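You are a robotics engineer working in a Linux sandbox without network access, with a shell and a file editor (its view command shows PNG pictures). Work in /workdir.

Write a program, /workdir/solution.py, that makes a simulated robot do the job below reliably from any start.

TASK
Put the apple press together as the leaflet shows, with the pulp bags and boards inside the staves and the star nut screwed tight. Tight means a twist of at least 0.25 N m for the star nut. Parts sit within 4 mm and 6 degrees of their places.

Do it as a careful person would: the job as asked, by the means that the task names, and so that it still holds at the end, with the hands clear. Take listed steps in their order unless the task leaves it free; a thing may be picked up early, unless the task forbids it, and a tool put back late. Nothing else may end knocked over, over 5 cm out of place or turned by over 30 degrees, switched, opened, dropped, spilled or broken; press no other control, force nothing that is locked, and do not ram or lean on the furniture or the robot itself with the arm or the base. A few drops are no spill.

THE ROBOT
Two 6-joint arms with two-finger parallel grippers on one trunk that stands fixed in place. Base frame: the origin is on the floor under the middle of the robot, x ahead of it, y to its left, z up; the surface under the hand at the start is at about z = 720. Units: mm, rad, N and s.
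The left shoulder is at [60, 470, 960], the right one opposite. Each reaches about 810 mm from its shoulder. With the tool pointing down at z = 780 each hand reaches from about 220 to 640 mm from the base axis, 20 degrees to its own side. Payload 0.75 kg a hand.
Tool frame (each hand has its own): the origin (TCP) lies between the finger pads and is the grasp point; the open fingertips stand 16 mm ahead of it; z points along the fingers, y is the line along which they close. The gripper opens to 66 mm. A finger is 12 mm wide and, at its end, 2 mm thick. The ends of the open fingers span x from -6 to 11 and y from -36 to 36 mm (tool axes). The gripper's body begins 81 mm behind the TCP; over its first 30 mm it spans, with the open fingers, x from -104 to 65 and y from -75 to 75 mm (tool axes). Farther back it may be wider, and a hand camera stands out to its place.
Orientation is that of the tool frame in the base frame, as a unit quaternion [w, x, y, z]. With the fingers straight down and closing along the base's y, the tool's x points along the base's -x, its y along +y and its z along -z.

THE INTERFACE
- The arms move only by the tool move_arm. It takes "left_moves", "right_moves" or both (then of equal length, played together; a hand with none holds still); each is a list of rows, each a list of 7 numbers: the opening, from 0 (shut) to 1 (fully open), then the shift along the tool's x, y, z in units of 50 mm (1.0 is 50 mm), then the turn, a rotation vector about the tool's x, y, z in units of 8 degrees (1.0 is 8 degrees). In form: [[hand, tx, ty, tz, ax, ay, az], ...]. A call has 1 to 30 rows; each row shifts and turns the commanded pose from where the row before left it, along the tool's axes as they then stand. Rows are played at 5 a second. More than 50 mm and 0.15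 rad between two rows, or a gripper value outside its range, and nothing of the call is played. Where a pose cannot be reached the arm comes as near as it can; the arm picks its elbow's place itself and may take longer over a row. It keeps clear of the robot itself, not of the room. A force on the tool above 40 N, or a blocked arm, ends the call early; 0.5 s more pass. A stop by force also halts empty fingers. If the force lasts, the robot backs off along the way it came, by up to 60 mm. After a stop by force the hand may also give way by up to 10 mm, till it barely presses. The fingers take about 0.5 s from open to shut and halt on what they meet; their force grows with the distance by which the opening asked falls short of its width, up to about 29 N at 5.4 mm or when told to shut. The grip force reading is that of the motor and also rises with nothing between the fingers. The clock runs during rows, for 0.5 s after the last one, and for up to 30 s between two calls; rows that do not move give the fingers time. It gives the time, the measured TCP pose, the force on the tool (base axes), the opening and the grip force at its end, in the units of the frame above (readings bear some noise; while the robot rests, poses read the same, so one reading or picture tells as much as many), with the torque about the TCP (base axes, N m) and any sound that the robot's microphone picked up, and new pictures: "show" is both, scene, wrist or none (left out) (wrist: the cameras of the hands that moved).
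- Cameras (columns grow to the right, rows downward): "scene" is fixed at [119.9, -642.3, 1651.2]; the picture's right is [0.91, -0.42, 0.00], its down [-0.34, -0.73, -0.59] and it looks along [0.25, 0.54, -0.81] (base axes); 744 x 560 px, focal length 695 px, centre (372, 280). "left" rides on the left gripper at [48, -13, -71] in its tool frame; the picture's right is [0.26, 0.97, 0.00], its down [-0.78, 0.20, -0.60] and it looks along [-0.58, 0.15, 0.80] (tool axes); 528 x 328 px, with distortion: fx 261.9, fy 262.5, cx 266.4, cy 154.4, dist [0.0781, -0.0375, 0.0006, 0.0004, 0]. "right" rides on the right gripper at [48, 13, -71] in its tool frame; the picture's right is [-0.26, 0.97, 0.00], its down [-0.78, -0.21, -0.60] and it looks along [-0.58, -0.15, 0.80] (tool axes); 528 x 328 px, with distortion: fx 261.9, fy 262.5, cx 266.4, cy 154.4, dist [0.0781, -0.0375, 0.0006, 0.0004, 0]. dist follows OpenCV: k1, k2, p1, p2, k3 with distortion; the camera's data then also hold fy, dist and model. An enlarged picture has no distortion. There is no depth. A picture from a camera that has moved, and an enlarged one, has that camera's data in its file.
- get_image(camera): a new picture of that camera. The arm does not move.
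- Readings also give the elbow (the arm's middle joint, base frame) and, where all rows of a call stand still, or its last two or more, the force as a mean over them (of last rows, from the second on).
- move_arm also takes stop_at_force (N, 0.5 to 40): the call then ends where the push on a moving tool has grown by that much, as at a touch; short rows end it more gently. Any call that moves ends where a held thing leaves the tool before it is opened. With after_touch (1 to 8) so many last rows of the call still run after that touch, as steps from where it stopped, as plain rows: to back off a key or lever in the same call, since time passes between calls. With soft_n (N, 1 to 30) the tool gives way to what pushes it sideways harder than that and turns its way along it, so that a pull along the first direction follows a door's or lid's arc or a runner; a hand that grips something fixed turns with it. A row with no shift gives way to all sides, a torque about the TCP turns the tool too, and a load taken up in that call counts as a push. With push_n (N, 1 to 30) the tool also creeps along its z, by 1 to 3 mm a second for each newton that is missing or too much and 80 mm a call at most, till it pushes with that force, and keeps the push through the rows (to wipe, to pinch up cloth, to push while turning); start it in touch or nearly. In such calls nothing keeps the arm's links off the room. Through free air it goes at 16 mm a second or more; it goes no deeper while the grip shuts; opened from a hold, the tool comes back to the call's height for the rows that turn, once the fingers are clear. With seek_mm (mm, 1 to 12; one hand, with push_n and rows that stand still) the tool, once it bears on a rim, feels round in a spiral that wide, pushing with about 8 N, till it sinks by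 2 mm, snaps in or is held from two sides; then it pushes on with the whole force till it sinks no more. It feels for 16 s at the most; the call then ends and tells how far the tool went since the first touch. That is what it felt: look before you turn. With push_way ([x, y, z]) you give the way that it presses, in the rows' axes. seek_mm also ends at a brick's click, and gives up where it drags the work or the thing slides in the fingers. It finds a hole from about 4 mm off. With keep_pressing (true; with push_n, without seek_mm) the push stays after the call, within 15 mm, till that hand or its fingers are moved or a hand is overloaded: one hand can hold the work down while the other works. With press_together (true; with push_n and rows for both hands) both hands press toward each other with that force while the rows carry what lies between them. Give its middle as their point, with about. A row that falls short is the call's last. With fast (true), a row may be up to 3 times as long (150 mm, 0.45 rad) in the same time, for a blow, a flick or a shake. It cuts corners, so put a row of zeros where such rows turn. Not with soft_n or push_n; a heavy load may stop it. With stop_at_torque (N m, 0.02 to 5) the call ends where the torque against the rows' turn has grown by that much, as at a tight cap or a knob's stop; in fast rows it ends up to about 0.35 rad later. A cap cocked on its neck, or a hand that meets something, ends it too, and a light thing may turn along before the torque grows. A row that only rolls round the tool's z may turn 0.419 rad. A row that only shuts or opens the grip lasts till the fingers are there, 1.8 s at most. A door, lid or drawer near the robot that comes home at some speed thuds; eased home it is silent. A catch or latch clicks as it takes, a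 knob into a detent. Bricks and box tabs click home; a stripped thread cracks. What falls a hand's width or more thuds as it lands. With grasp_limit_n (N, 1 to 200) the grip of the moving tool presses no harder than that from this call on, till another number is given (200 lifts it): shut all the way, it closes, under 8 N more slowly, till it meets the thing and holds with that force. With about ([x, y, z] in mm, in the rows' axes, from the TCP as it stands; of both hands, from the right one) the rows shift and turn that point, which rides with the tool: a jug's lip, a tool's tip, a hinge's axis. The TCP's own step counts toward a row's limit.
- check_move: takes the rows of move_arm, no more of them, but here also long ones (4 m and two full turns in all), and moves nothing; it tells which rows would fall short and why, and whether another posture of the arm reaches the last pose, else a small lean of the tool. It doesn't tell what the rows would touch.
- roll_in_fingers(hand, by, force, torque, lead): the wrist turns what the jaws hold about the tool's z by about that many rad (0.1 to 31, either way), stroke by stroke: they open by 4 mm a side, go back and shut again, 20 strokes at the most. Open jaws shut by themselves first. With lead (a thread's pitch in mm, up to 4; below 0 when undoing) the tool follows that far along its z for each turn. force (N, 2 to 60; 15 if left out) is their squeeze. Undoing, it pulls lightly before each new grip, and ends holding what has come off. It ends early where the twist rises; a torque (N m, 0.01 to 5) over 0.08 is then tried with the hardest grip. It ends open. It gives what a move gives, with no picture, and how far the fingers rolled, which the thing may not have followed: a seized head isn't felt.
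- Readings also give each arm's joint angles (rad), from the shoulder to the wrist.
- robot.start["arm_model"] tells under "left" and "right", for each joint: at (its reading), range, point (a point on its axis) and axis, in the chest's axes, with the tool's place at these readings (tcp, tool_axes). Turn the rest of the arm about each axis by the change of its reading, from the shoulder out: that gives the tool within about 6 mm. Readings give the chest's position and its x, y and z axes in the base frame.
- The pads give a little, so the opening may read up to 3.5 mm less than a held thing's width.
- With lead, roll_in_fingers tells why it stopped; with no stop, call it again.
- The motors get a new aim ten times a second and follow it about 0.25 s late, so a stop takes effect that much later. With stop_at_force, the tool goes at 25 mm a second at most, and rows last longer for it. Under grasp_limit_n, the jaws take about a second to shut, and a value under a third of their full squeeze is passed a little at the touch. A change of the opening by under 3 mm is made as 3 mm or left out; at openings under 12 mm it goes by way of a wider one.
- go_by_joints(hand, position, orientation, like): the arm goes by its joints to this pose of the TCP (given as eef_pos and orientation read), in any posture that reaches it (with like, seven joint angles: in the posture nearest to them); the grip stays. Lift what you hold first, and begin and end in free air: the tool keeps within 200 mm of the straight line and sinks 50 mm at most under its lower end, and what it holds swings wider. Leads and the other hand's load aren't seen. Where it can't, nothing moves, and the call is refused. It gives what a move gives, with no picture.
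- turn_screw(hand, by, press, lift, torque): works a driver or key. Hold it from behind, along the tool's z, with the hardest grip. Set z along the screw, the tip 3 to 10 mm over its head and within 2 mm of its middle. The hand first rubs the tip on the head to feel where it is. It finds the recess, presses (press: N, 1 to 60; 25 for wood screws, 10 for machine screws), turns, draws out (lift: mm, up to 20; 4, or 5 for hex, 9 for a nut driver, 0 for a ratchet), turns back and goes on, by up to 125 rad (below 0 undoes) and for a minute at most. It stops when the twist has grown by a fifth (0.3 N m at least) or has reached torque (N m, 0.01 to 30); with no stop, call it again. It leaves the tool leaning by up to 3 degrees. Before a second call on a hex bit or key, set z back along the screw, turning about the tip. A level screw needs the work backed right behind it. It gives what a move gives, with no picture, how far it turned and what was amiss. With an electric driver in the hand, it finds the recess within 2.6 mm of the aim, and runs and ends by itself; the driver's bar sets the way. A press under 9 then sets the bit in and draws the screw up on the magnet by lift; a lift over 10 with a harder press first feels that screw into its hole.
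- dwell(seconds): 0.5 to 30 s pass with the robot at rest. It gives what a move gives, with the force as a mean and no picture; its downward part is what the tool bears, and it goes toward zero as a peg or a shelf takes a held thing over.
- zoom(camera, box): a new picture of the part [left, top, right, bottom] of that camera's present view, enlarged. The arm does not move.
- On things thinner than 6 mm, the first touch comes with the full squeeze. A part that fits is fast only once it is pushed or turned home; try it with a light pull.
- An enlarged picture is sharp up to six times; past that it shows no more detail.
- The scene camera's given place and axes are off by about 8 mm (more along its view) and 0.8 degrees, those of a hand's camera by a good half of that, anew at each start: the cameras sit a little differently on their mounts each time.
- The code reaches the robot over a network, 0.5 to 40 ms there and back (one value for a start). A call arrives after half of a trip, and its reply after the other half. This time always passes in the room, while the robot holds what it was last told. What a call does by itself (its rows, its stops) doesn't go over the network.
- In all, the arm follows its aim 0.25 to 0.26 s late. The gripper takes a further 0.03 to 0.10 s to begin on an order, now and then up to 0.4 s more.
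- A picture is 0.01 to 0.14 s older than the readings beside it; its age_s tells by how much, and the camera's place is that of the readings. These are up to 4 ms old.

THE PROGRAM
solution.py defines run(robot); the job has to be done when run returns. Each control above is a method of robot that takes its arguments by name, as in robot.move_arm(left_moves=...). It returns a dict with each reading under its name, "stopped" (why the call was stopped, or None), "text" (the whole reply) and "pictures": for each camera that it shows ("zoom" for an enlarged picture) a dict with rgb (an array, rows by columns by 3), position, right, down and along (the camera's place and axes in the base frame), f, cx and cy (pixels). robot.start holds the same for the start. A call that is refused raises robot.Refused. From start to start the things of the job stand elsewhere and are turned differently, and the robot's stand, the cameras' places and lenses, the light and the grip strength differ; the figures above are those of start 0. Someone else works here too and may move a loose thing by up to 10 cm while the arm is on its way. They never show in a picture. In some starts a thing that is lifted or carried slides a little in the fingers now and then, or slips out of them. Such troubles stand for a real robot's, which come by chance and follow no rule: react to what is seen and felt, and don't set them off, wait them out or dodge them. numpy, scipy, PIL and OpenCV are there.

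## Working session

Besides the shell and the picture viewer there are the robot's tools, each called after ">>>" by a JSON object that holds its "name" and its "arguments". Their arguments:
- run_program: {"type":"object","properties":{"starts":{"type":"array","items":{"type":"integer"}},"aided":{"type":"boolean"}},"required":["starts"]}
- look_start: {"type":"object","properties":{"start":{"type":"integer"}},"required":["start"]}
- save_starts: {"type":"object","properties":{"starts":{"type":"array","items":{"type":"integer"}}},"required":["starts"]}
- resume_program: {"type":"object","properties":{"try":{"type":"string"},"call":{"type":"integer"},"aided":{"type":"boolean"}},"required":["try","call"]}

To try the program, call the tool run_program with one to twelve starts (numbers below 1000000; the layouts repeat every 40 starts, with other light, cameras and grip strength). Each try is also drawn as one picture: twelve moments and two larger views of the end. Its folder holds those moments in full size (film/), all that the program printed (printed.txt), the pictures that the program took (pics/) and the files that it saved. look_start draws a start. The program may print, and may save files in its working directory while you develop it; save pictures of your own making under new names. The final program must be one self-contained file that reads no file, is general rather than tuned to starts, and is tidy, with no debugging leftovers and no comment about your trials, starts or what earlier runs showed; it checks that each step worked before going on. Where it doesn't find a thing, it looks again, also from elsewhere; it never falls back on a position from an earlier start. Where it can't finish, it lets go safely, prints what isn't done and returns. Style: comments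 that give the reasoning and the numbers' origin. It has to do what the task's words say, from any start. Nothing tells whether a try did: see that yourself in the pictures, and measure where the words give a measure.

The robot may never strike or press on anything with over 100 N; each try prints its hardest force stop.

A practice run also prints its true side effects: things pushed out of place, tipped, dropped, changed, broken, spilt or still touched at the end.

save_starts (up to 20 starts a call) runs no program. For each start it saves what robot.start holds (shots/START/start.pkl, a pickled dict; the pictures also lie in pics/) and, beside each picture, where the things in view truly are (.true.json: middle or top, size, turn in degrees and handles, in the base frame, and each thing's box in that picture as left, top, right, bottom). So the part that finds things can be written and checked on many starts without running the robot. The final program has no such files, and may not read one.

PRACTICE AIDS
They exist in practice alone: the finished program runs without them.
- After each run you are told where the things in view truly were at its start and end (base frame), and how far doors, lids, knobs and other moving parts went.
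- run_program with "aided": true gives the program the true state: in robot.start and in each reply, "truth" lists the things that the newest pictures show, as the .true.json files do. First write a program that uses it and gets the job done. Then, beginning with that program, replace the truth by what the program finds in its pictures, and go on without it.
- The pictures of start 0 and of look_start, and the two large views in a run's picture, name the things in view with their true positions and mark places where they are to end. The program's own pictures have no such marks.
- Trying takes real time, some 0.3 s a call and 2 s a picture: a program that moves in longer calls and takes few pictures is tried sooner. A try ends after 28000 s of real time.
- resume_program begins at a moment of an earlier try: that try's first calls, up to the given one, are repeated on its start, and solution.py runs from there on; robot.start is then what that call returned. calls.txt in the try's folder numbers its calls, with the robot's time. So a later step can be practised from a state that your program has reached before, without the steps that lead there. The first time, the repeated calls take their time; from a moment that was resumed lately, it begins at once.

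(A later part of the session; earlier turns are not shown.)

```bash
cd /workdir; cat src/p40_belief.py src/p45_pictures.py
```

```text
# ------------------------------------------------------------------ belief
# The arms and cameras are some millimetres and degrees from where they read, anew at each start, while a
# stave has under a millimetre of play in its pocket.  So one Kalman filter holds the errors of both arms,
# all three cameras and every thing, and each picture of anything known corrects them all.

class Belief:
    """Covariance of all errors.  Each owner keeps its own values and takes corrections by correct()."""

    def __init__(self):
        self.P = np.zeros((0, 0))
        self.owners = []

    def join(self, owner, spread):
        n = len(self.P)
        self.P = np.pad(self.P, (0, len(spread)))
        self.owners.append(owner)
        block = slice(n, n + len(spread))
        self.restart(block, np.diag(np.square(spread)))
        return block

    def restart(self, block, covariance):
        self.P[block, :] = self.P[:, block] = 0
        self.P[block, block] = covariance

    def fade(self, block, keep, spread):
        """Keep so much of what is known of these errors; the rest is drawn anew."""
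        self.P[block, :] *= keep[:, None]
        self.P[:, block] *= keep
        self.P[block, block] += np.diag(np.square(spread) * (1 - keep ** 2))

    def learn(self, A, noise, H, b):
        """Take in evidence (information H, gradient b) on the quantities A @ errors + noise."""
        PA = self.P @ A.T
        gain = PA @ np.linalg.inv(np.eye(len(b)) + H @ (A @ PA + noise))
        self.P -= gain @ H @ PA.T
        self.P = (self.P + self.P.T) / 2
        correction = gain @ b
        for owner in self.owners:
            owner.correct(correction[owner.block])


def spread(mm, deg):
    """Six standard deviations, from one or three each for shift and turn."""
    return np.r_[np.broadcast_to(mm, 3), np.radians(np.broadcast_to(deg, 3))]


class Thing:
    """A thing in the room, or in a hand (then `local` is its pose in that hand's axes)."""

    def __init__(self, belief, kind, T, doubt):
        self.belief, self.kind, self.local, self.holder = belief, kind, T, None
        self.block = belief.join(self, doubt)
        self.seated = False

    @property
    def T(self):
        return self.local if self.holder is None else self.holder.tool @ self.local

    def correct(self, d):
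        self.local = moved(self.local, d)

    def put(self, T, doubt, holder=None):
        """Believe it anew at T, give or take `doubt` (six deviations in its own axes, about its middle)."""
        self.holder = holder
        self.local = T if holder is None else inv(holder.tool) @ T
        self.belief.restart(self.block, 0)
        self.loosen(doubt, shift(*self.kind.mesh.middle))

    def relabel(self, S):
        """Move its axes by S, as between two poses in which it looks the same."""
        A, P = adjoint(inv(S)), self.belief.P
        self.local = self.local @ S
        P[self.block] = A @ P[self.block]
        P[:, self.block] = P[:, self.block] @ A.T

    def loosen(self, doubt, about):
        """Allow that it has moved by `doubt` in the frame `about` (given in the thing's axes)."""
        A = adjoint(about)
        self.belief.P[self.block, self.block] += A @ np.diag(np.square(doubt)) @ A.T

    def twist(self):
        """How its motion about the base origin depends on the errors."""
        A = np.zeros((6, len(self.belief.P))) if self.holder is None else self.holder.twist()
        A[:, self.block] = adjoint(self.T)
        return A

    def solids(self, T=None):
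        T = self.T if T is None else T
        return [(s, T) for s in self.kind.solids]


def camera_pose(picture):
    u, _, v = np.linalg.svd(np.array([picture["right"], picture["down"], picture["along"]], float).T)
    return pose(picture["position"], u @ v)


class Camera:
    """The scene camera, or that of an arm (then `mount` is its pose in the tool's axes)."""

    def __init__(self, belief, name, picture, arm=None):
        self.belief, self.name, self.arm = belief, name, arm
        self.mount = camera_pose(picture) if arm is None else inv(arm.tool) @ camera_pose(picture)
        self.f, self.centre = picture["f"], np.array([picture["cx"], picture["cy"]], float)
        self.size = np.array(picture["rgb"].shape[1::-1])
        self.scale, self.cast = 0.0, None
        # The mounts' errors as the robot's description gives them, and a little on the focal length.
        self.doubt = np.r_[spread((8, 8, 14), 0.9) if arm is None else spread((3.5, 3.5, 7), 0.4), 0.003]
        self.block = belief.join(self, self.doubt)

    @property
    def T(self):
        return self.mount if self.arm is None else self.arm.tool @ self.mount

    def correct(self, d):
        self.mount = moved(self.mount, d)
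        self.scale += d[6]

    def twist(self):
        A = np.zeros((6, len(self.belief.P))) if self.arm is None else self.arm.twist()
        A[:, self.block.start:self.block.stop - 1] = adjoint(self.T)
        return A


# ---------------------------------------------------------------- pictures

BINS = 8        # directions of edges that are told apart
# Each material's range of log(red / green), log(blue / green) and log(brightness), in sun and shade, once the
# camera's colour cast is taken off so that the table's first two come to TABLE_TINT.
COLOURS = {"red": ((0.8, 9), (-9, 9), (0, 9)),
           "oak": ((0.28, 0.68), (-2.2, -0.42), (0, 9)),
           "beech": ((0.19, 0.5), (-1.2, -0.26), (3.6, 9)),
           "walnut": ((0.28, 0.7), (-0.9, -0.18), (0, 4.55)),
           "cream": ((0.03, 0.18), (-0.75, -0.12), (3.8, 9)),
           "grey": ((-0.05, 0.12), (-0.2, 0.05), (3.9, 9)),
           "black": ((-0.12, 0.2), (-0.25, 0.18), (0, 4.45)),
           "white": ((-0.06, 0.12), (-0.16, 0.06), (4.8, 9)),
           "blue": ((-0.4, -0.03), (-0.12, 0.3), (3.7, 9))}
TABLE_TINT = np.array([-0.13, 0.07])


class Picture:
    """An enlarged (and so undistorted) picture.  While `frozen` is None its camera has not moved since."""

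    def __init__(self, camera, data, robot_solids):
        self.camera, self.rgb = camera, data["rgb"]
        self.given_f = data["f"]
        self.centre = np.array([data["cx"], data["cy"]], float) - 0.5     # pixel centres are whole numbers here
        self.size = np.array(self.rgb.shape[1::-1])
        self.robot_solids = robot_solids
        self.frozen = None
        self.maps = {}
        # The square root evens out the grain and the contrast between light and shade.
        self.image = cv2.GaussianBlur(np.sqrt(self.rgb.astype(np.float32) + 6), (0, 0), 0.8)
        if camera.cast is None:
            tints = self.tints(np.zeros(2))
            table = self.fitting(tints, "blue") > 0.9
            if table.mean() > 0.08:
                camera.cast = np.median(tints[:2, table], 1) - TABLE_TINT

    @property
    def T(self):
        return self.camera.T if self.frozen is None else self.frozen

    @property
    def f(self):
        return self.given_f * (1 + self.camera.scale)

    def freeze(self):
        self.frozen = self.T
        return self

    def pixels(self, points):
        """Where points (in the camera's axes) show."""
        return points[..., :2] / np.maximum(points[..., 2:], 1.0) * self.f + self.centre

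    def shows(self, points, border=3):
        uv = self.pixels(points)
        return (points[..., 2] > 20) & ((uv > border) & (uv < self.size - 1 - border)).all(-1)

    def edge_maps(self, blur):
        """For each direction, how clearly (0 to about 1) an edge across it runs near each pixel."""
        if 0 not in self.maps:
            self.maps[0] = oriented_edges(self.image)
        if blur not in self.maps:
            self.maps[blur] = np.array([cv2.GaussianBlur(m, (0, 0), blur) for m in self.maps[0]]) * blur * 1.6
        return self.maps[blur]

    def tints(self, cast):
        r, g, b = np.moveaxis(2 * np.log(self.image), 2, 0)
        return np.array([r - g - cast[0], b - g - cast[1], (r + g + b) / 3], np.float32)

    @staticmethod
    def fitting(tints, colour):
        fits = 1
        for value, (low, high), soft in zip(tints, COLOURS[colour], (0.05, 0.08, 0.3)):
            fits = fits * np.clip(np.minimum(value - low, high - value) / soft + 0.7, 0, 1)
        return fits

    def colour_map(self, colour):
        """How well (0 to 1) each pixel fits a material."""
        if colour not in self.maps:
            self.maps[colour] = self.fitting(self.tints((0, 0) if self.camera.cast is None else self.camera.cast), colour)
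        return self.maps[colour]

    def whole(self, uv):
        """Row and column of the pixels nearest to these places."""
        return tuple(np.clip(uv[..., i] + 0.5, 0, self.size[i] - 1).astype(np.int32) for i in (1, 0))

    def edges_across(self, uv, normals, reach):
        """The four strongest edges within `reach` px along each normal: how far along, and how clear."""
        steps = np.arange(-reach - 1, reach + 1.01, 0.5)
        profile = 0
        for aside in (-1.5, 0, 1.5):
            at = ((uv + aside * normals[:, ::-1] * [-1, 1])[:, None] + steps[:, None] * normals[:, None])
            profile = profile + cv2.remap(self.image, at.astype(np.float32), None, cv2.INTER_LINEAR,
                                          borderMode=cv2.BORDER_REPLICATE)
        slope = np.linalg.norm(profile[:, 4:] - profile[:, :-4], axis=2) / 3
        before, at, after = slope[:, :-2], slope[:, 1:-1], slope[:, 2:]
        peaks = at * ((at > before) & (at >= after))
        places = steps[3:-3] + 0.25 * (after - before) / np.maximum(2 * at - after - before, 1e-6) * (peaks > 0)
        best = np.argsort(-peaks, 1)[:, :4]
        strength = np.take_along_axis(peaks, best, 1) ** 2
        return np.take_along_axis(places, best, 1), strength / (strength + 0.5)


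def oriented_edges(image):
    """Thinned edges of a picture, sorted by the direction of their normal."""
    gx, gy = (cv2.Sobel(image, cv2.CV_32F, *d) / 4 for d in ((1, 0), (0, 1)))
    xx, yy, xy = (cv2.GaussianBlur(p.sum(2), (0, 0), 0.7) for p in (gx * gx, gy * gy, gx * gy))
    energy = cv2.magnitude(xx - yy, 2 * xy)
    double = cv2.phase(xx - yy, 2 * xy)
    ridge = np.clip(2.2 * (energy / (cv2.GaussianBlur(energy, (0, 0), 2.0) + 1e-4) - 1), 0, 1)
    clarity = ridge * energy / (energy + 0.25)
    return np.array([clarity * np.maximum(np.cos(double - 2 * math.pi * k / BINS), 0) ** 3 for k in range(BINS)],
                    np.float32)


def direction_bins(normals):
    return np.round(np.arctan2(normals[..., 1], normals[..., 0]) * BINS / math.pi).astype(int) % BINS


class Outline:
    """The edges of a mesh at pose T that a picture should show, and how they move with the mesh."""

    def __init__(self, picture, mesh, T, others):
        view = inv(picture.T)
        C = view @ T
        index, self.outer = mesh.edges_from(inv(C)[:3, 3])
        points = apply(C, mesh.points[index])
        seen = picture.shows(points)
        seen[seen] = ~hidden(points[seen], [(mesh, C)] + [(body, view @ at) for body, at in others])
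        index, self.outer = index[seen], self.outer[seen]
        points = apply(C, mesh.rounded(index, self.outer, inv(C)[:3, 3]))
        self.uv = picture.pixels(points)
        self.within = picture.pixels(points - 2.5 * mesh.outward[index] @ C[:3, :3].T)
        along = (picture.pixels(points + 0.1 * mesh.tangents[index] @ C[:3, :3].T) - self.uv) * 10
        length = np.linalg.norm(along, axis=1) + 1e-9
        self.normals = along[:, ::-1] * [-1, 1] / length[:, None]
        # Points closer than 4 px tell the same; edges inside the outline are often faint.
        self.weights = np.minimum(1, length * mesh.lengths[index] / 4) * np.where(self.outer, 1.0, 0.6)
        slope = np.concatenate([np.broadcast_to(np.eye(2), (len(index), 2, 2)),
                                -(points[:, :2] / points[:, 2:])[..., None]], 2)
        slope = slope * (picture.f / points[:, 2])[:, None, None] @ C[:3, :3]
        # Pixels for each of: the mesh's shift and turn in its own axes, and the focal length's error.
        self.motion = np.concatenate([slope, np.cross(mesh.points[index][:, None], slope),
                                      (self.uv - picture.centre)[..., None]], 2)
        self.across = np.einsum("ni,nij->nj", self.normals, self.motion)


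# What a picture's edges cannot tell, however many there are: the shapes are known only so well.
SHAPE_DOUBT = np.r_[spread(0.15, 0.08), 1e-4]
FROZEN_DOUBT = spread(1.0, 0.2)     # of a camera that has moved on since


class Fit:
    """A thing's pose fitted to the edges in some pictures.  Nothing is believed until accept()."""

    def __init__(self, thing, pictures, others, seed=0):
        self.thing, self.pictures, self.others = thing, pictures, others
        self.mesh, self.start, belief = thing.kind.mesh, thing.T, thing.belief
        back = adjoint(inv(self.start))
        n = 7 * len(pictures)
        # Seven quantities for each picture: the thing's error as seen from that camera, and the lens's.
        self.A, self.noise = np.zeros((n, len(belief.P))), np.diag(np.tile(SHAPE_DOUBT ** 2, len(pictures)))
        for k, picture in enumerate(pictures):
            rows = slice(7 * k, 7 * k + 6)
            self.A[rows] = back @ thing.twist()
            if picture.frozen is None:
                self.A[rows] -= back @ picture.camera.twist()
                self.A[7 * k + 6, picture.camera.block.stop - 1] = 1
            else:
                B = adjoint(inv(self.start) @ picture.T)
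                self.noise[rows, rows] += B @ np.diag(FROZEN_DOUBT ** 2) @ B.T
        self.prior = self.A @ belief.P @ self.A.T + self.noise
        self.root = np.linalg.cholesky(self.prior + 1e-12 * np.eye(n))
        self.random = np.random.default_rng(seed)
        self.score = self.amount = self.colour = self.surprise = 0.0
        self.delta, self.H, self.b = np.zeros(n), np.zeros((n, n)), np.zeros(n)
        self.search()

    def outlines(self, delta):
        """Each picture's outline of the thing, were its errors these."""
        out = []
        for picture, d in zip(self.pictures, delta.reshape(-1, 7)):
            outline = Outline(picture, self.mesh, moved(self.start, d), self.others + picture.robot_solids)
            outline.uv = outline.uv + outline.motion[..., 6] * d[6]
            out.append(outline)
        return out

    def search(self):
        """Try many poses that the belief allows on blurred edges, then refine the few best."""
        outlines = self.outlines(self.delta)
        if sum(o.weights.sum() for o in outlines) < 8:
            return
        swing = max(np.sqrt(np.square(o.across @ self.root[7 * k:7 * k + 7]).sum(1).mean())
                    for k, o in enumerate(outlines) if len(o.uv))
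        starts = [np.zeros(len(self.delta))]
        if swing > 1.5:
            starts = self.likely_poses(outlines, swing)
        best = max((self.refine(self.root @ z) for z in starts), key=lambda r: r[0])
        _, self.delta, self.H, self.b, self.score, self.colour, self.amount = best
        self.surprise = np.linalg.norm(np.linalg.solve(self.root, self.delta))

    def likely_poses(self, outlines, swing):
        blur = 2 if swing < 7 else 4 if swing < 20 else 7
        slopes = np.concatenate([o.across @ self.root[7 * k:7 * k + 7] for k, o in enumerate(outlines)])
        strength, axes = np.linalg.eigh(slopes.T @ slopes / len(slopes))
        strength, axes = np.sqrt(strength[strength > 0.1]), axes[:, strength > 0.1]     # px for one deviation

        def merit(w, blur):
            total = 0
            for k, (picture, o) in enumerate(zip(self.pictures, outlines)):
                some = slice(None, None, len(o.uv) // 160 + 1)
                motion = (o.motion[some] @ self.root[7 * k:7 * k + 7] @ axes).astype(np.float32)
                shifts = np.swapaxes(motion @ w.T.astype(np.float32), 1, 2)
                rows, columns = picture.whole(o.uv[some, None].astype(np.float32) + shifts)
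                found = picture.edge_maps(blur)[direction_bins(o.normals[some])[:, None], rows, columns]
                found += 0.3 * picture.colour_map(self.thing.kind.colour)[
                    picture.whole(o.within[some, None].astype(np.float32) + shifts)]
                total = total + o.weights[some] @ found * some.step
            return total / sum(o.weights.sum() for o in outlines) - 0.004 * np.square(w).sum(1)

        def distinct(w, value, count, px):
            kept = []
            for i in np.argsort(-value)[:300]:
                if len(kept) < count and all(np.linalg.norm((w[i] - k) * strength) > px for k in kept):
                    kept.append(w[i])
            return np.array(kept)

        w = self.random.normal(size=(3000, len(strength))) * np.linspace(0, 2.5, 3000)[:, None] ** 0.5
        w = distinct(w, merit(w, blur), 8, 1.5 * blur)
        for step, blur in ((1.0 * blur, blur), (0.6 * blur, blur), (0.6 * blur, min(blur, 4)), (1.5, 2), (0.8, 2)):
            tries = w[:, None] + self.random.normal(size=(len(w), 60, w.shape[1])) * np.minimum(
                step / strength / 1.5, 0.7) * np.linspace(0, 1.5, 60)[:, None]
            value = merit(tries.reshape(-1, w.shape[1]), blur).reshape(len(w), 60)
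            w, value = tries[np.arange(len(w)), value.argmax(1)], value.max(1)
        good = value > value.max() - 0.1
        return list(distinct(w[good], value[good], 3, 2.5) @ axes.T)

    def refine(self, delta):
        """Pull the outline onto the nearest edges, with a narrowing sense of what is near."""
        n = len(delta)
        for widths in ((3.0, 2.4, 2.0, 1.6), (1.6, 1.2, 1.0, 0.9, 0.9)):
            outlines, base = self.outlines(delta), delta
            found = [p.edges_across(o.uv, o.normals, math.ceil(2.5 * widths[0])) if len(o.uv) else None
                     for p, o in zip(self.pictures, outlines)]
            for width in widths:
                H, b, matched = np.zeros((n, n)), np.zeros(n), 0.0
                for k, (o, edges) in enumerate(zip(outlines, found)):
                    if edges is not None:
                        rows = slice(7 * k, 7 * k + 7)
                        miss = edges[0] - (o.across @ (delta - base)[rows])[:, None]
                        chance = edges[1] * np.exp(-0.5 * (miss / (1.3 * width)) ** 2)
                        total = chance.sum(1) + 1e-9
                        weight = o.weights * total / (total + 0.15)
                        matched += weight.sum()
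                        # Neighbouring points err alike, so each counts as a fifth.
                        weighted = o.across.T * (0.2 * weight / width ** 2)
                        H[rows, rows] = weighted @ o.across
                        b[rows] = weighted @ ((chance * miss).sum(1) / total + o.across @ delta[rows])
                delta = self.prior @ np.linalg.solve(np.eye(n) + H @ self.prior, b)
        amount = sum(o.weights.sum() for o in outlines)
        score = matched / max(amount, 8)
        colour = sum(o.weights @ p.colour_map(self.thing.kind.colour)[p.whole(o.within)]
                     for p, o in zip(self.pictures, outlines)) / max(amount, 8)
        unlikely = np.square(np.linalg.solve(self.root, delta)).sum()
        return score + 0.4 * colour - 0.003 * unlikely, delta, H, b, score, colour, amount

    @cached_property
    def likeness(self):
        """How surely (0 to 1) this is the thing: it has its colour, and clear edges in every direction.

        Wood grain or a board's rim can stand in for the edges of one direction, so the weaker ones count.
        """
        support, amounts = [0.0], [6.0]
        for p, o in zip(self.pictures, self.outlines(self.delta)):
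            bins = direction_bins(o.normals)
            clear = np.minimum(p.edge_maps(1)[(bins, *p.whole(o.uv))] / 0.6, 1)
            for k in range(BINS):
                amounts.append(o.weights[bins == k].sum() + 1e-9)
                support.append(o.weights[bins == k] @ clear[bins == k] / amounts[-1])
        order = np.argsort(support)
        share = np.diff(np.minimum(np.cumsum(np.array(amounts)[order]) / sum(amounts), 0.55), prepend=0) / 0.55
        return share @ np.array(support)[order] * min(1.0, 0.4 + 1.5 * self.colour) - 0.001 * self.surprise ** 2

    @property
    def T(self):
        """The pose that accept() would lead to."""
        P = self.thing.belief.P
        gain = P[self.thing.block] @ self.A.T @ np.linalg.inv(np.eye(len(self.b)) + self.H @ self.prior)
        return moved(self.start, gain @ self.b)

    def accept(self):
        self.thing.belief.learn(self.A, self.noise, self.H, self.b)
```

```bash
cd /workdir; cat src/p50_arm.py src/p60_cell.py src/p65_search.py
```

```text
# -------------------------------------------------------------------- arms

COUNT = 2 * math.pi / 4096      # the joints' readings come in these steps
# How far the links may truly stand from the readings: for good (rad), by their weight (rad per N m),
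# changing as the arm moves (rad), and all together (mm).  These make up the "some millimetres and
# 2 to 6 degrees" of the robot's description.
OFFSET_DOUBT = np.radians([1.2, 1.0, 1.0, 3.0, 2.2, 3.0])
SAG_DOUBT = np.radians([0, 0.03, 0.04, 0.35, 0.25, 0])
PLAY_DOUBT = np.array([0.7, 0.8, 0.9, 1.5, 1.5, 1.5]) * 1e-3
BASE_DOUBT = np.array([3.5, 3.5, 3.0])
# How far a joint stops short of its command (rad), measured by moving each way in free air: friction,
# the friction that comes with the load (per N m), and the give under the load (per N m).
FRICTION = np.array([2.0, 4.0, 8.0, 4.0, 4.0, 2.0]) * 1e-3
LOAD_FRICTION = np.array([0, 1.25, 0, 0, 0, 0]) * 1e-3
DROOP = np.array([0, 2.5, 1.8, 9.0, 9.0, 0]) * 1e-3
ROW_MM, ROW_RAD = 50.0, rad(8)      # the units of a row


class Interrupted(Exception):
    """A move was ended early by the robot."""


def read_joints(reply, name):
    return np.round(np.delete(reply[name + "_joint angles"], 2) / COUNT) * COUNT


def eased(length):
    """Fractions of a way of `length` full rows, one for each row, starting and ending slowly."""
    n = 1
    while True:
        k = np.arange(n)
        steps = np.minimum(1, np.minimum((k + 1) / 2.5, (n - k) / 3.5))
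        if steps.sum() >= length:
            return np.cumsum(steps) / steps.sum()
        n += 1


class Arm:
    """One arm: where it truly is, and how to bring it to a true pose in spite of its soft joints."""

    def __init__(self, robot, belief, name):
        self.robot, self.belief, self.name = robot, belief, name
        self.sign = 1 if name == "right" else -1
        self.errors = np.zeros(27)          # offset, sag, play and rounding of each joint; shift of the whole arm
        self.doubt = np.r_[OFFSET_DOUBT, SAG_DOUBT, PLAY_DOUBT, [0.3 * COUNT] * 6, BASE_DOUBT]
        self.block = belief.join(self, self.doubt)
        self.reading = self.aim = self.goal = read_joints(robot.start, name)
        self.width, self.opening = robot.start[name + "_width"], FULL_OPENING
        self.reply, self.load, self.cached = robot.start, None, None
        self.way = np.zeros(6)              # -1 to 1: which way each joint last went
        self.trim = np.zeros((2, 6))        # what the lag was lately seen to be beyond the above, each way
        self.camera = Camera(belief, name, robot.start["pictures"][name], self)

    # Where it is.

    def correct(self, d):
        self.errors = self.errors + d
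        self.cached = None

    def bend(self, q):
        """True joint angles less their readings, near the posture q."""
        offset, sag, play = self.errors[:18].reshape(3, 6)
        return offset + sag * weight_torques(self.sign, q) + play

    def frames_at(self, q):
        return [shift(*self.errors[24:]) @ F for F in link_frames(self.sign, q)]

    def tool_at(self, q):
        return shift(*self.errors[24:]) @ forward(self.sign, q)

    def joints_for(self, T):
        return inverse(self.sign, shift(*-self.errors[24:]) @ T)

    def state(self):
        if self.cached is None:
            q = self.reading + self.bend(self.reading) + self.errors[18:24]
            self.cached = q, self.tool_at(q)
        return self.cached

    @property
    def q(self):
        return self.state()[0]

    @property
    def tool(self):
        return self.state()[1]

    def twist(self):
        """How the tool's motion about the base origin depends on the errors."""
        J = joint_twists(self.sign, self.q)
        A = np.zeros((6, len(self.belief.P)))
        A[:, self.block] = np.hstack([J, J * weight_torques(self.sign, self.reading), J, J, np.eye(6, 3)])
        return A

    def arrive(self, reading):
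        """Take new joint readings; what was learnt of play and rounding fades with the way gone."""
        travel = np.abs(reading - self.reading)
        keep = np.r_[np.ones(12), np.exp(-(travel + 0.1 * travel.sum()) / 0.5), [travel.sum() < 1e-9] * 6, 1, 1, 1]
        self.belief.fade(self.block, keep, self.doubt)
        self.errors = self.errors * keep
        self.reading, self.cached = reading, None

    def solids(self, q=None, opening=None):
        return arm_solids(self.frames_at(self.q if q is None else q), self.width if opening is None else opening)

    # How it is moved.

    def lag(self, q, way):
        load = weight_torques(self.sign, q)
        usual = way * (FRICTION + LOAD_FRICTION * np.abs(load)) - DROOP * load
        return usual + self.trim[0] * (1 - way) / 2 + self.trim[1] * (1 + way) / 2

    def take(self, reply):
        self.reply, self.width = reply, reply[self.name + "_width"]
        self.arrive(read_joints(reply, self.name))

    def anchor(self):
        """Rows count from the commanded pose, which no reading tells; go_by_joints sets it outright."""
        self.way = np.zeros(6)
        self.aim = self.reading + self.lag(self.reading, self.way)
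        T = forward(self.sign, self.aim)
        x, y, z, w = Rotation.from_matrix(T[:3, :3]).as_quat().tolist()
        self.take(self.robot.go_by_joints(hand=self.name, position=T[:3, 3].tolist(), orientation=[w, x, y, z],
                                          like=np.insert(self.aim, 2, 0).tolist()))
        self.goal = self.reading

    def rows_to(self, aim):
        """Rows that take the command to these joint angles."""
        A, B = forward(self.sign, self.aim), forward(self.sign, aim)
        mm, deg = apart(A, B)
        n = max(1, math.ceil(mm / 49), math.ceil(deg / 8.4))
        rows = []
        for B in forward(self.sign, np.linspace(self.aim, aim, n + 1)[1:]):
            step = inv(A) @ B
            rows.append([self.opening / FULL_OPENING, *(step[:3, 3] / ROW_MM).tolist(),
                         *(rotvec(step) / ROW_RAD).tolist()])
            A = B
        self.aim = aim
        return rows

    def rows_through(self, path):
        """Rows for true joint angles, one set a row; each command leads by the joint's expected lag."""
        rows = []
        for q in path:
            goal = q - self.bend(q)
            self.way = np.clip(self.way + (goal - self.goal) / 1e-3, -1, 1)
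            self.goal = goal
            rows += self.rows_to(goal + self.lag(goal, self.way))
        return rows

    def send(self, rows, **options):
        for k in range(0, len(rows), 30):
            self.take(self.robot.move_arm(**{self.name + "_moves": rows[k:k + 30]}, **options))
            if self.reply["stopped"]:
                why = self.reply["stopped"]
                self.anchor()
                raise Interrupted(why)

    def follow(self, path, gain=0.5, **options):
        """Go through true joint angles.  That share (`gain`) of the lag left over is allowed for from then on."""
        gone = np.ptp([self.goal + self.bend(self.goal)] + list(path), axis=0) > 4e-3
        self.send(self.rows_through(path), **options)
        miss = np.clip(self.goal - self.reading, -0.012, 0.012) * gone
        for side, way in zip(self.trim, (-1, 1)):
            side += gain * miss * np.where(self.way * way > 0, 1, 0.3)

    def leg(self, q0, q1, speed=1.0):
        """Joint angles, a row apart, straight from q0 to q1."""
        frames = forward(self.sign, np.linspace(q0, q1, 7))
        steps = np.array([apart(a, b) for a, b in zip(frames, frames[1:])]).max(0) * 6
        length = max(steps[0] / 44, steps[1] / 7.8, np.abs(q1 - q0).max() / 0.16)
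        return list(q0 + eased(length / speed)[:, None] * (q1 - q0))

    def line(self, A, B, speed=1.0):
        """Joint angles, a row apart, that take the tool straight from pose A to pose B."""
        mm, deg = apart(A, B)
        d = difference(B, A)
        return list(self.joints_for(np.array([nudged(A, d * s) for s in eased(max(mm / 44, deg / 7.8) / speed)])))

    def glide(self, *poses, speed=0.5, **options):
        """Take the tool straight through these poses."""
        poses = [self.tool_at(self.goal + self.bend(self.goal))] + list(poses)
        self.follow([q for A, B in zip(poses, poses[1:]) for q in self.line(A, B, speed)], **options)

    def home_in(self, T, onward):
        """Come to T once more in free air, each joint going the way that it will go on towards the pose `onward`.

        Friction leaves a joint the same amount behind each time that it comes from the same side, so what
        it was short by last time (in `trim`) can be allowed for.
        """
        q = self.joints_for(T)
        ahead = self.joints_for(onward) - q
        back = np.where(ahead < 0, 1, -1) * np.maximum(np.abs(ahead) * 8 / apart(T, onward)[0], 5e-3)
        self.follow([q + back, q + back, q + 0.55 * back, q + 0.2 * back, q, q], gain=0.9)

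    def set_opening(self, mm, **options):
        self.opening = min(mm, FULL_OPENING)
        self.send(self.rows_to(self.aim), **options)


# ------------------------------------------------------------ the work cell

class Stuck(Exception):
    """A step could not be done; the text says which."""


TABLE_TOP = Solid(box(-400, 1400, -1200, 1200, TABLE - 100, TABLE))
STAND = Solid(box(-400, 170, -620, 620, 0, 835))            # what the arms are bolted to
# Till the things are found, all the room that they and the leaflet could fill is kept out of.
UNEXPLORED = [Solid(box(200, 1400, -800, 800, TABLE, TABLE + SPINDLE_TOP + 15)),
              Solid(box(580, 1400, -500, 500, TABLE, TABLE + 330))]
HOME = np.array([0.0, -0.65, 2.1, 0.0, 1.45, 0.0])           # drawn in over the stand, out of the other arm's way


def reachable(q, margin=0.0):
    return ((q > Q_LOW + margin) & (q < Q_HIGH - margin)).all(-1)


def effort(q0, q1):
    """About the seconds that a move between two postures takes."""
    return (np.abs(q1 - q0) * [2.5, 2.5, 2.0, 1.3, 1.3, 1.3]).max(-1)


class Cell:
    """The robot and what it believes to be around it: looking, and moving without touching anything."""

    def __init__(self, robot):
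        self.robot, self.belief = robot, Belief()
        self.arms = [Arm(robot, self.belief, name) for name in ("left", "right")]
        self.scene = Camera(self.belief, "scene", robot.start["pictures"]["scene"])
        self.things, self.unexplored = [], UNEXPLORED
        self.random = np.random.default_rng(0)

    def other(self, arm):
        return self.arms[arm is self.arms[0]]

    def add(self, kind, T, doubt):
        self.things.append(Thing(self.belief, kind, T, doubt))
        return self.things[-1]

    def all_of(self, kind):
        return [t for t in self.things if t.kind is kind]

    # Moving.

    def obstacles(self, arm, but=(), other_arm=True):
        """All that this arm and its load must not touch."""
        pairs = [(s, np.eye(4)) for s in [TABLE_TOP, STAND] + self.unexplored]
        for thing in self.things:
            if thing not in but and (thing.holder is None or (other_arm and thing.holder is not arm)):
                pairs += thing.solids()
        return Placed(pairs + (self.other(arm).solids() if other_arm else []))

    def moving(self, arm, q):
        solids = arm.solids(q)
        return Placed(solids + (arm.load.solids(solids[-5][1] @ arm.load.local) if arm.load else []))

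    def route(self, arm, q0, q1, margin=18.0):
        """Postures that lead from q0 to q1 by straight, free legs: the quickest of some detours, or None."""
        obstacles = self.obstacles(arm)
        gaps = [self.moving(arm, q).gap(obstacles, margin) for q in (q0, q1)]

        def free(a, b):
            n = int(effort(a, b) / 0.07) + 1
            for k in sorted(range(1, n + 1), key=lambda k: -(k & -k)):       # coarse to fine
                q = a + (b - a) * k / n
                # Where an end lies closer to something than the margin, the way may too, near that end.
                need = min([margin] + [g - 1.5 + 25 * effort(q, end) for g, end in zip(gaps, (q0, q1))])
                if self.moving(arm, q).gap(obstacles, margin) < need:
                    return False
            return True

        lift = np.array([0, -1, 0, 0, 0, 0])
        ways = [[]] + [[(q0 + q1) / 2 + h * lift] for h in (0.1, 0.2, 0.35, 0.5)]
        ways += [[q0 + h * lift, q1 + h * lift] for h in (0.1, 0.2, 0.35, 0.55)]
        ways += [[q0 + (q1 - q0) * s + self.random.normal(size=6) * [0.3, 0.25, 0.3, 0.4, 0.4, 0.4] + 0.2 * lift
                  for s in shares] for shares in [(0.5,), (0.1, 0.9)] * 40]
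        ways = [[q0] + way + [q1] for way in ways if all(reachable(q) for q in way)]
        for way in sorted(ways, key=lambda w: sum(effort(a, b) + 0.5 for a, b in zip(w, w[1:]))):
            if all(free(a, b) for a, b in zip(way, way[1:])):
                return way
        return None

    def path_to(self, arm, q, start=None):
        """Rows' worth of postures to q; the other arm draws back first if it is in the way."""
        start = arm.q if start is None else start
        way, other = self.route(arm, start, q), self.other(arm)
        if way is None and other.load is None and effort(other.q, HOME) > 0.2:
            self.go(other, HOME)
            way = self.route(arm, start, q)
        way = way or self.route(arm, start, q, 8.0)
        if way is None:
            raise Stuck(f"the {arm.name} arm finds no free way")
        return [p for a, b in zip(way, way[1:]) for p in arm.leg(a, b, 0.8 if arm.load else 1.0)]

    def go(self, arm, q):
        arm.follow(self.path_to(arm, q))

    # Looking.

    def robot_solids(self):
        solids = self.arms[0].solids() + self.arms[1].solids() + [(STAND, np.eye(4))]
        return solids + [(LIMBS[0], a.frames_at(a.q)[0]) for a in self.arms]

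    def bodies(self, but=()):
        return [(t.kind.mesh, t.T) for t in self.things if t not in but and t.kind is not MAT]

    def picture(self, camera, points=None, border=12.0):
        """A new picture, enlarged (six times at most) to these points and `border` mm round them."""
        low, high = np.zeros(2), camera.size.astype(float)
        if points is not None:
            seen = apply(inv(camera.T), points)
            seen = seen[seen[:, 2] > 20]
            if len(seen):
                uv = seen[:, :2] / seen[:, 2:] * camera.f + camera.centre
                pad = border * camera.f / np.median(seen[:, 2])
                low, high = np.clip(uv.min(0) - pad, 0, high), np.clip(uv.max(0) + pad, 0, high)
        size = camera.size * np.clip(((high - low) / camera.size).max(), 1 / 6, 1)
        corner = np.clip((low + high - size) / 2, 0, camera.size - size)
        reply = self.robot.zoom(camera=camera.name, box=np.round(np.r_[corner, corner + size]).astype(int).tolist())
        for arm in self.arms:
            if arm.name + "_joint angles" in reply:
                arm.take(reply)
        return Picture(camera, reply["pictures"]["zoom"], self.robot_solids())

    def fit(self, thing, pictures):
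        return Fit(thing, pictures, self.bodies(but=[thing]))

    def in_sight(self, T, camera, points, bodies):
        """The share of the points that this camera would see from pose T."""
        view = inv(T)
        seen = apply(view, points)
        uv = seen[:, :2] / np.maximum(seen[:, 2:], 1) * camera.f + camera.centre
        inside = (seen[:, 2] > 40) & ((uv > 12) & (uv < camera.size - 12)).all(1)
        return np.mean(inside & ~hidden(seen, [(body, view @ at) for body, at in bodies]))

    def viewpoint(self, arm, points, distance, elevation=(35, 88), cost=None, share=0.8, but=(), avoid=None,
                  screens=None):
        """A free posture whose camera sees the points from within these distances (mm) and elevations (deg)."""
        n, camera = 1500, arm.camera
        azimuth, up = self.random.uniform(-math.pi, math.pi, n), np.radians(self.random.uniform(*elevation, n))
        along = -np.c_[np.cos(up) * np.cos(azimuth), np.cos(up) * np.sin(azimuth), np.sin(up)]
        right = np.cross(along, self.random.normal(size=(n, 3)))
        right /= np.linalg.norm(right, axis=1, keepdims=True)
        T = np.tile(np.eye(4), (n, 1, 1))
        T[:, :3, :3] = np.stack([right, np.cross(along, right), along], 2)
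        T[:, :3, 3] = np.mean(points, 0) - along * self.random.uniform(*distance, (n, 1))
        # The fingers stand in the picture's lower part, so the points are put above its middle.
        T = T @ turn(X, rad(-6 if arm.width > 50 else -21))
        q = arm.joints_for(T @ inv(camera.mount))
        T, q = T[reachable(q, 0.1)], q[reachable(q, 0.1)]
        costs = effort(arm.q, q) + (cost(T, q) if cost else 0)
        obstacles = self.obstacles(arm)
        bodies = self.bodies(but) + (screens or self.other(arm).solids()) + [(STAND, np.eye(4))]
        for k in np.argsort(costs)[:150]:
            solids = self.moving(arm, q[k])
            if (solids.gap(obstacles, 25) >= 25 and (avoid is None or solids.gap(avoid, 45) >= 45)
                    and self.in_sight(T[k], camera, points, bodies + solids.pairs[:2]) >= share):
                return q[k]
        return None


# --------------------------------------------------------------- searching

def unhidden(picture, points, bodies=()):
    """Which points (base axes) a picture shows, not behind the robot or these bodies."""
    view = inv(picture.T)
    seen = apply(view, points)
    shown = picture.shows(seen)
    shown[shown] = ~hidden(seen[shown], [(b, view @ T) for b, T in picture.robot_solids + list(bodies)])
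    return shown


def sketch(picture, mesh, T):
    """A few points of a mesh's edges as a picture would show them, relative to the mesh's middle."""
    C = inv(picture.T) @ T
    index, outer = mesh.edges_from(inv(C)[:3, 3])
    points, outward = apply(C, mesh.points[index]), mesh.outward[index] @ C[:3, :3].T
    uv = picture.pixels(points)
    along = picture.pixels(points + 0.1 * mesh.tangents[index] @ C[:3, :3].T) - uv
    weights = np.cumsum(np.linalg.norm(along, axis=1) * mesh.lengths[index] * np.where(outer, 1.0, 0.5))
    count = int(30 + mesh.radius / 2)
    some = np.searchsorted(weights, (np.arange(count) + 0.5) / count * weights[-1])
    middle = picture.pixels(apply(C, mesh.middle))
    return (uv[some] - middle, direction_bins(along[some, ::-1] * [-1, 1]),
            picture.pixels(points[some] - 3 * outward[some]) - middle,
            picture.pixels((points + 5 * outward)[some[outer[some]]]) - middle)


def search(kind, pictures, region, level, count, rests=None):
    """The likeliest poses of a thing that lies at about this level in (x from, to, y from, to), best first.

    Wherever the pictures show its colour, its edges are laid over them in every way that it can lie.
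    """
    mesh, found = kind.mesh, []
    step = max(4.0, mesh.radius / 25)
    grid = np.stack(np.meshgrid(np.arange(*region[:2], step), np.arange(*region[2:], step)), -1).reshape(-1, 2)
    for rest, period in rests or kind.rests:
        places = np.c_[grid, np.full(len(grid), level + apply(rest, mesh.middle)[2])]
        shown = np.array([unhidden(p, places) for p in pictures])
        pixels = np.array([p.pixels(apply(inv(p.T), places)) for p in pictures], np.float32)
        px_per_mm = [p.f / np.linalg.norm(places[s] - p.T[:3, 3], axis=1).mean() if s.any() else 1
                     for p, s in zip(pictures, shown)]
        coloured = np.array([cv2.blur(p.colour_map(kind.colour), (int(1.6 * mesh.radius * k) + 1,) * 2)[p.whole(uv)]
                             for p, uv, k in zip(pictures, pixels, px_per_mm)]) > 0.16
        worth = np.flatnonzero((coloured & shown).sum(0) > 0.65 * shown.sum(0))
        turns = math.ceil(period * mesh.radius / (1.9 * step))
        ways = [turn(Z, period * k / turns) @ rest for k in range(turns)]
        # Within a tile the thing looks the same but for a shift.
        tiles = np.unique(grid[worth] // (20 * step), axis=0, return_inverse=True)[1].ravel()
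        for tile in np.unique(tiles):
            here = worth[tiles == tile]
            merit, views = np.zeros((turns, len(here))), np.full(len(here), 0.6)
            centre = shift(*grid[here].mean(0), level)
            for v in np.argsort(-shown[:, here].mean(1) * np.minimum(px_per_mm, 1.2))[:5]:
                if shown[v, here].any():
                    p, at, seen = pictures[v], pixels[v, here][:, None], shown[v, here]
                    edges = p.edge_maps(min((2, 4, 7), key=lambda b: abs(b - 0.75 * step * px_per_mm[v])))
                    colour = p.colour_map(kind.colour)
                    views += seen
                    for k, way in enumerate(ways):
                        uv, bins, within, without = sketch(p, mesh, centre @ way)
                        merit[k] += seen * (edges[(bins, *p.whole(at + uv))].mean(1)
                                            + 0.4 * colour[p.whole(at + within)].mean(1)
                                            - 0.15 * colour[p.whole(at + without)].mean(1))
            merit /= views
            for i in np.argsort(-merit.max(0))[:6]:
                found.append((merit[:, i].max(), shift(*grid[here[i]], level) @ ways[merit[:, i].argmax()], id(rest)))
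    kept = []
    for merit, T, rest in sorted(found, key=lambda f: -f[0]):
        if len(kept) < count and all(r != rest or apart(T @ shift(*mesh.middle), K @ shift(*mesh.middle))[0]
                                     > 0.3 * mesh.radius for K, r in kept):
            kept.append((T, rest))
    return [T for T, _ in kept]
```

```bash
cd /workdir; cat src/p70_grasps.py src/p75_hands.py
```

```text
# ------------------------------------------------------------------ grasps

PAD = np.array([3.0, 0.0, 10.0])    # the middle of the finger pads, in the tool's axes
BACK = 42.0                         # mm that the open hand comes in and draws off along its fingers


class Grasps:
    """The ways to pinch a kind of thing, and the turns after which the thing is the same as before.

    Each of `lines` is (point between the pads, closing direction, width, cost).  The hand comes from above,
    leaning about the closing direction by each of `tilts` (degrees), and either way round.
    """

    def __init__(self, kind, lines, tilts, period):
        self.symmetries = np.array([turn(Z, rad(a)) for a in range(0, 360, period)])
        body, rows = Placed([(s, np.eye(4)) for s in kind.solids]), []
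        for point, closing, width, cost in lines:
            for tilt in tilts:
                ahead = rot(closing * rad(tilt)) @ -Z
                for y in (closing, -closing):
                    R = np.c_[np.cross(y, ahead), y, ahead]
                    G = pose(point - R @ PAD, R)
                    if Placed(hand_solids(G, width)[2:]).gap(body, 6) >= 6:
                        rows.append((G, width, cost))
        self.poses, self.widths, self.costs = (np.array(column) for column in zip(*rows))


def half_round_lines(r, flat, z):
    """From flat to round face.  The spindle stands at the flat's middle, so the finger has to go in beside it."""
    lines = []
    for x in (0, 11, -11, 16, -16, 21, -21):
        top = math.sqrt(r * r - max(abs(x) - 3, 0) ** 2)
        lines.append(((x, (top + flat) / 2, z), Y, top - flat, abs(x) / 20))
    return lines


TILTS = range(-80, 81, 8)
GRASPS = {
    STAVE: Grasps(STAVE, [((0, 0, STAVE_LENGTH - 8), X, 10, 0), ((0, 0, STAVE_LENGTH - 8), Y, 22, 0.8)], TILTS, 180),
    BAG: Grasps(BAG, half_round_lines(50, 9, 76), TILTS, 360),
    BOARD: Grasps(BOARD, half_round_lines(52, 8, 9), TILTS, 360),
    BLOCK: Grasps(BLOCK, [((0, 0, 21), X, 56, 0)], TILTS, 15),
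    WASHER: Grasps(WASHER, [((0, 0, 8.5), X, 42, 0)], TILTS, 15),
    NUT: Grasps(NUT, [((0, 0, 22), Y, 43, 0), ((0, 0, 22), X, 56, 0.6)], TILTS, 60),
    HOOP: Grasps(HOOP, [((66, 0, 35), X, 7, 0)], TILTS, 180)}


def strain(q, tools):
    """What speaks against postures: a leaning hand, and joints near their ends or the arm near its full stretch."""
    tilt = np.arccos(np.clip(-tools[..., 2, 2], -1, 1))
    room = np.minimum(q - Q_LOW, Q_HIGH - q)
    cost = 0.5 * tilt ** 2 + (np.maximum(0, 1 - room / [0.2, 0.2, 0.4, 0.4, 0.3, 0.3]) ** 2).sum(-1)
    return np.where(reachable(q, 0.03), cost, np.inf)


class Berth:
    """A pose at which a thing is taken or left, and what each grasp of each arm would cost there.

    `way` are the shifts (base axes) that lead the held thing from there into free air, and `room` is how far
    each open finger stands off the thing.
    """

    def __init__(self, cell, thing, T, way, room):
        self.cell, self.thing, self.T, self.way, self.room = cell, thing, T, [shift(*w) for w in way], room
        self.grasps = GRASPS[thing.kind]
        self.tools = (T @ self.grasps.symmetries)[:, None] @ self.grasps.poses
        self.known = {}

    def survey(self, arm):
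        """Postures and their strain for every symmetry and grasp, heedless of obstacles."""
        if arm not in self.known:
            tools = np.array([self.tools, self.tools @ shift(z=-BACK)] + [w @ self.tools for w in self.way])
            q = arm.joints_for(tools)
            steady = np.abs(q - q[0]).max((0, 3)) < 1.0
            cost = strain(q, tools)
            self.known[arm] = (q, np.where(steady, (cost[0] + cost.max(0)) / 2, np.inf),
                               self.cell.obstacles(arm, but=[self.thing], other_arm=False))
        return self.known[arm]

    def least(self, arm):
        """For each grasp, what it costs at the very least."""
        return self.survey(arm)[1].min(0)

    def cost(self, arm, k):
        """What grasp k costs with the obstacles in mind, and the symmetry to use."""
        if (arm, k) not in self.known:
            q, strains, obstacles = self.survey(arm)
            width, best = self.grasps.widths[k], (np.inf, 0)
            for s in np.argsort(strains[:, k]):
                if strains[s, k] >= best[0]:
                    break
                fingers = 6.0
                for n, posture in enumerate(q[:, s, k]):
                    solids = arm.solids(posture, min(width + 2 * self.room, FULL_OPENING) if n < 2 else width)
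                    fingers = Placed(solids[:2]).gap(obstacles, fingers)
                    if fingers < 1 or Placed(solids[2:]).gap(obstacles, 10) < 10:
                        break
                else:
                    best = min(best, (strains[s, k] + 1.5 * (1 - fingers / 6) ** 2, s))
            self.known[arm, k] = best
        return self.known[arm, k]


class Transfer:
    """The cheapest way for one arm to bring a thing from one berth to another with a single grasp."""

    def __init__(self, arm, source, target, bound=np.inf):
        self.arm, self.source, self.target, self.cost = arm, source, target, np.inf
        grasps = source.grasps
        least = source.least(arm) + target.least(arm) + grasps.costs
        for k in np.argsort(least):
            if least[k] >= min(self.cost, bound):
                break
            there, end = target.cost(arm, k)
            if there < np.inf:
                here, start = source.cost(arm, k)
                if here + there + grasps.costs[k] < self.cost:
                    self.cost, self.width = here + there + grasps.costs[k], grasps.widths[k]
                    # The tool's pose in the thing's axes, and the thing's pose when it is put down.
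                    self.grasp = grasps.symmetries[start] @ grasps.poses[k]
                    self.goal = target.T @ grasps.symmetries[end] @ inv(grasps.symmetries[start])


# ---------------------------------------------------------------- handling

class Lost(Exception):
    """The thing is not where it was thought to be, on the table or in the hand."""


class Hands(Survey):
    """Taking things up and putting them down, under the eyes of all three cameras."""

    def __init__(self, robot):
        super().__init__(robot)
        self.sighted = {}       # each camera's pose when it was last corrected by the pan

    def sees(self, camera, thing):
        return self.in_sight(camera.T, camera, samples(thing), self.bodies(but=[thing]) + self.robot_solids())

    def look(self, thing, cameras=None, border=14.0):
        """Fit a thing in new pictures from those cameras that have it in sight; believe it if it is plain."""
        cameras = cameras or [self.scene] + [a.camera for a in self.arms]
        pictures = []
        for camera in cameras:
            if self.sees(camera, thing) > 0.25:
                if camera not in self.sighted or apart(camera.T, self.sighted[camera])[0] > 10:
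                    if self.sees(camera, self.pan) > 0.2 and self.sight_pan(
                            [self.picture(camera, apply(self.pan.T, PAN_POINTS))]):
                        self.sighted[camera] = camera.T
                pictures.append(self.picture(camera, samples(thing), border))
        if not pictures:
            return False
        fit = self.fit(thing, pictures)
        if fit.likeness > 0.28:
            fit.accept()
        return fit.likeness > 0.28

    def watch(self, arm, points, postures, but=()):
        """Have the other hand's camera on these points, well clear of this arm in all these postures."""
        other = self.other(arm)
        avoid = Placed([s for q in postures for s in self.moving(arm, q).pairs])
        bodies = self.bodies(but) + arm.solids(postures[0])
        if (np.linalg.norm(other.camera.T[:3, 3] - points.mean(0)) < 430
                and self.moving(other, other.q).gap(avoid, 40) >= 40
                and self.in_sight(other.camera.T, other.camera, points, bodies + other.solids()[:2]) > 0.6):
            return
        for share, far in ((0.8, 360), (0.6, 450), (0.4, 600)):
            q = self.viewpoint(other, points, (220, far), (8, 55), None, share, but, avoid, arm.solids(postures[0]))
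            if q is not None:
                return self.go(other, q)
        self.go(other, HOME)

    def bring(self, arm, tool, onward, point, within, tries=4):
        """Home in till a point that rides with the tool is so near its place.  tool() gives the pose wanted."""
        for _ in range(tries):
            T = tool()
            miss = apply(arm.tool, point) - apply(T, point)
            if np.linalg.norm(miss * [1, 1, 0.4]) < within:
                break
            arm.home_in(T, onward @ T)
        return miss

    def take(self, thing, transfer):
        arm, berth = transfer.arm, transfer.source
        opening = min(transfer.width + 2 * berth.room, FULL_OPENING)
        q = arm.joints_for(thing.T @ transfer.grasp @ shift(z=-BACK))
        if self.moving(arm, q).gap(Placed(self.other(arm).solids()), 50) < 50:
            self.go(self.other(arm), HOME)
        # Wide open, the fingers leave the hand's camera its view.
        self.go(arm, q)
        before = thing.T
        thing.loosen(spread((1.5, 1.5, 0.3), (0.3, 0.3, 1)), shift(*thing.kind.mesh.middle))
        if not self.look(thing, [arm.camera]):
            raise Lost()
        arm.opening = opening
        tool = thing.T @ transfer.grasp
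        arm.glide(tool @ shift(z=-BACK + 1), tool)
        ahead = tool @ shift(z=10) @ inv(tool)
        self.bring(arm, lambda: tool, ahead, PAD, 1.3, 3)
        arm.set_opening(0)
        arm.send(arm.rows_to(arm.aim) * 2)
        self.hold(arm, thing)
        arm.glide(*[w @ arm.tool for w in berth.way], speed=0.35)

    def hold(self, arm, thing):
        """The pads centre the thing and turn it square to them; along them it may be anywhere near."""
        arm.load = thing
        thing.put(thing.T, spread(0, 0), arm)
        thing.loosen(spread((2, 1.2, 2), (1.5, 3, 1.5)), inv(thing.local) @ shift(*PAD))

    def release(self, arm, opening):
        thing = arm.load
        thing.put(thing.T, spread(1.5, 1.5))
        arm.load = None
        arm.set_opening(opening)
        arm.glide(arm.tool @ shift(z=-BACK), gain=0)
        arm.opening = FULL_OPENING
```

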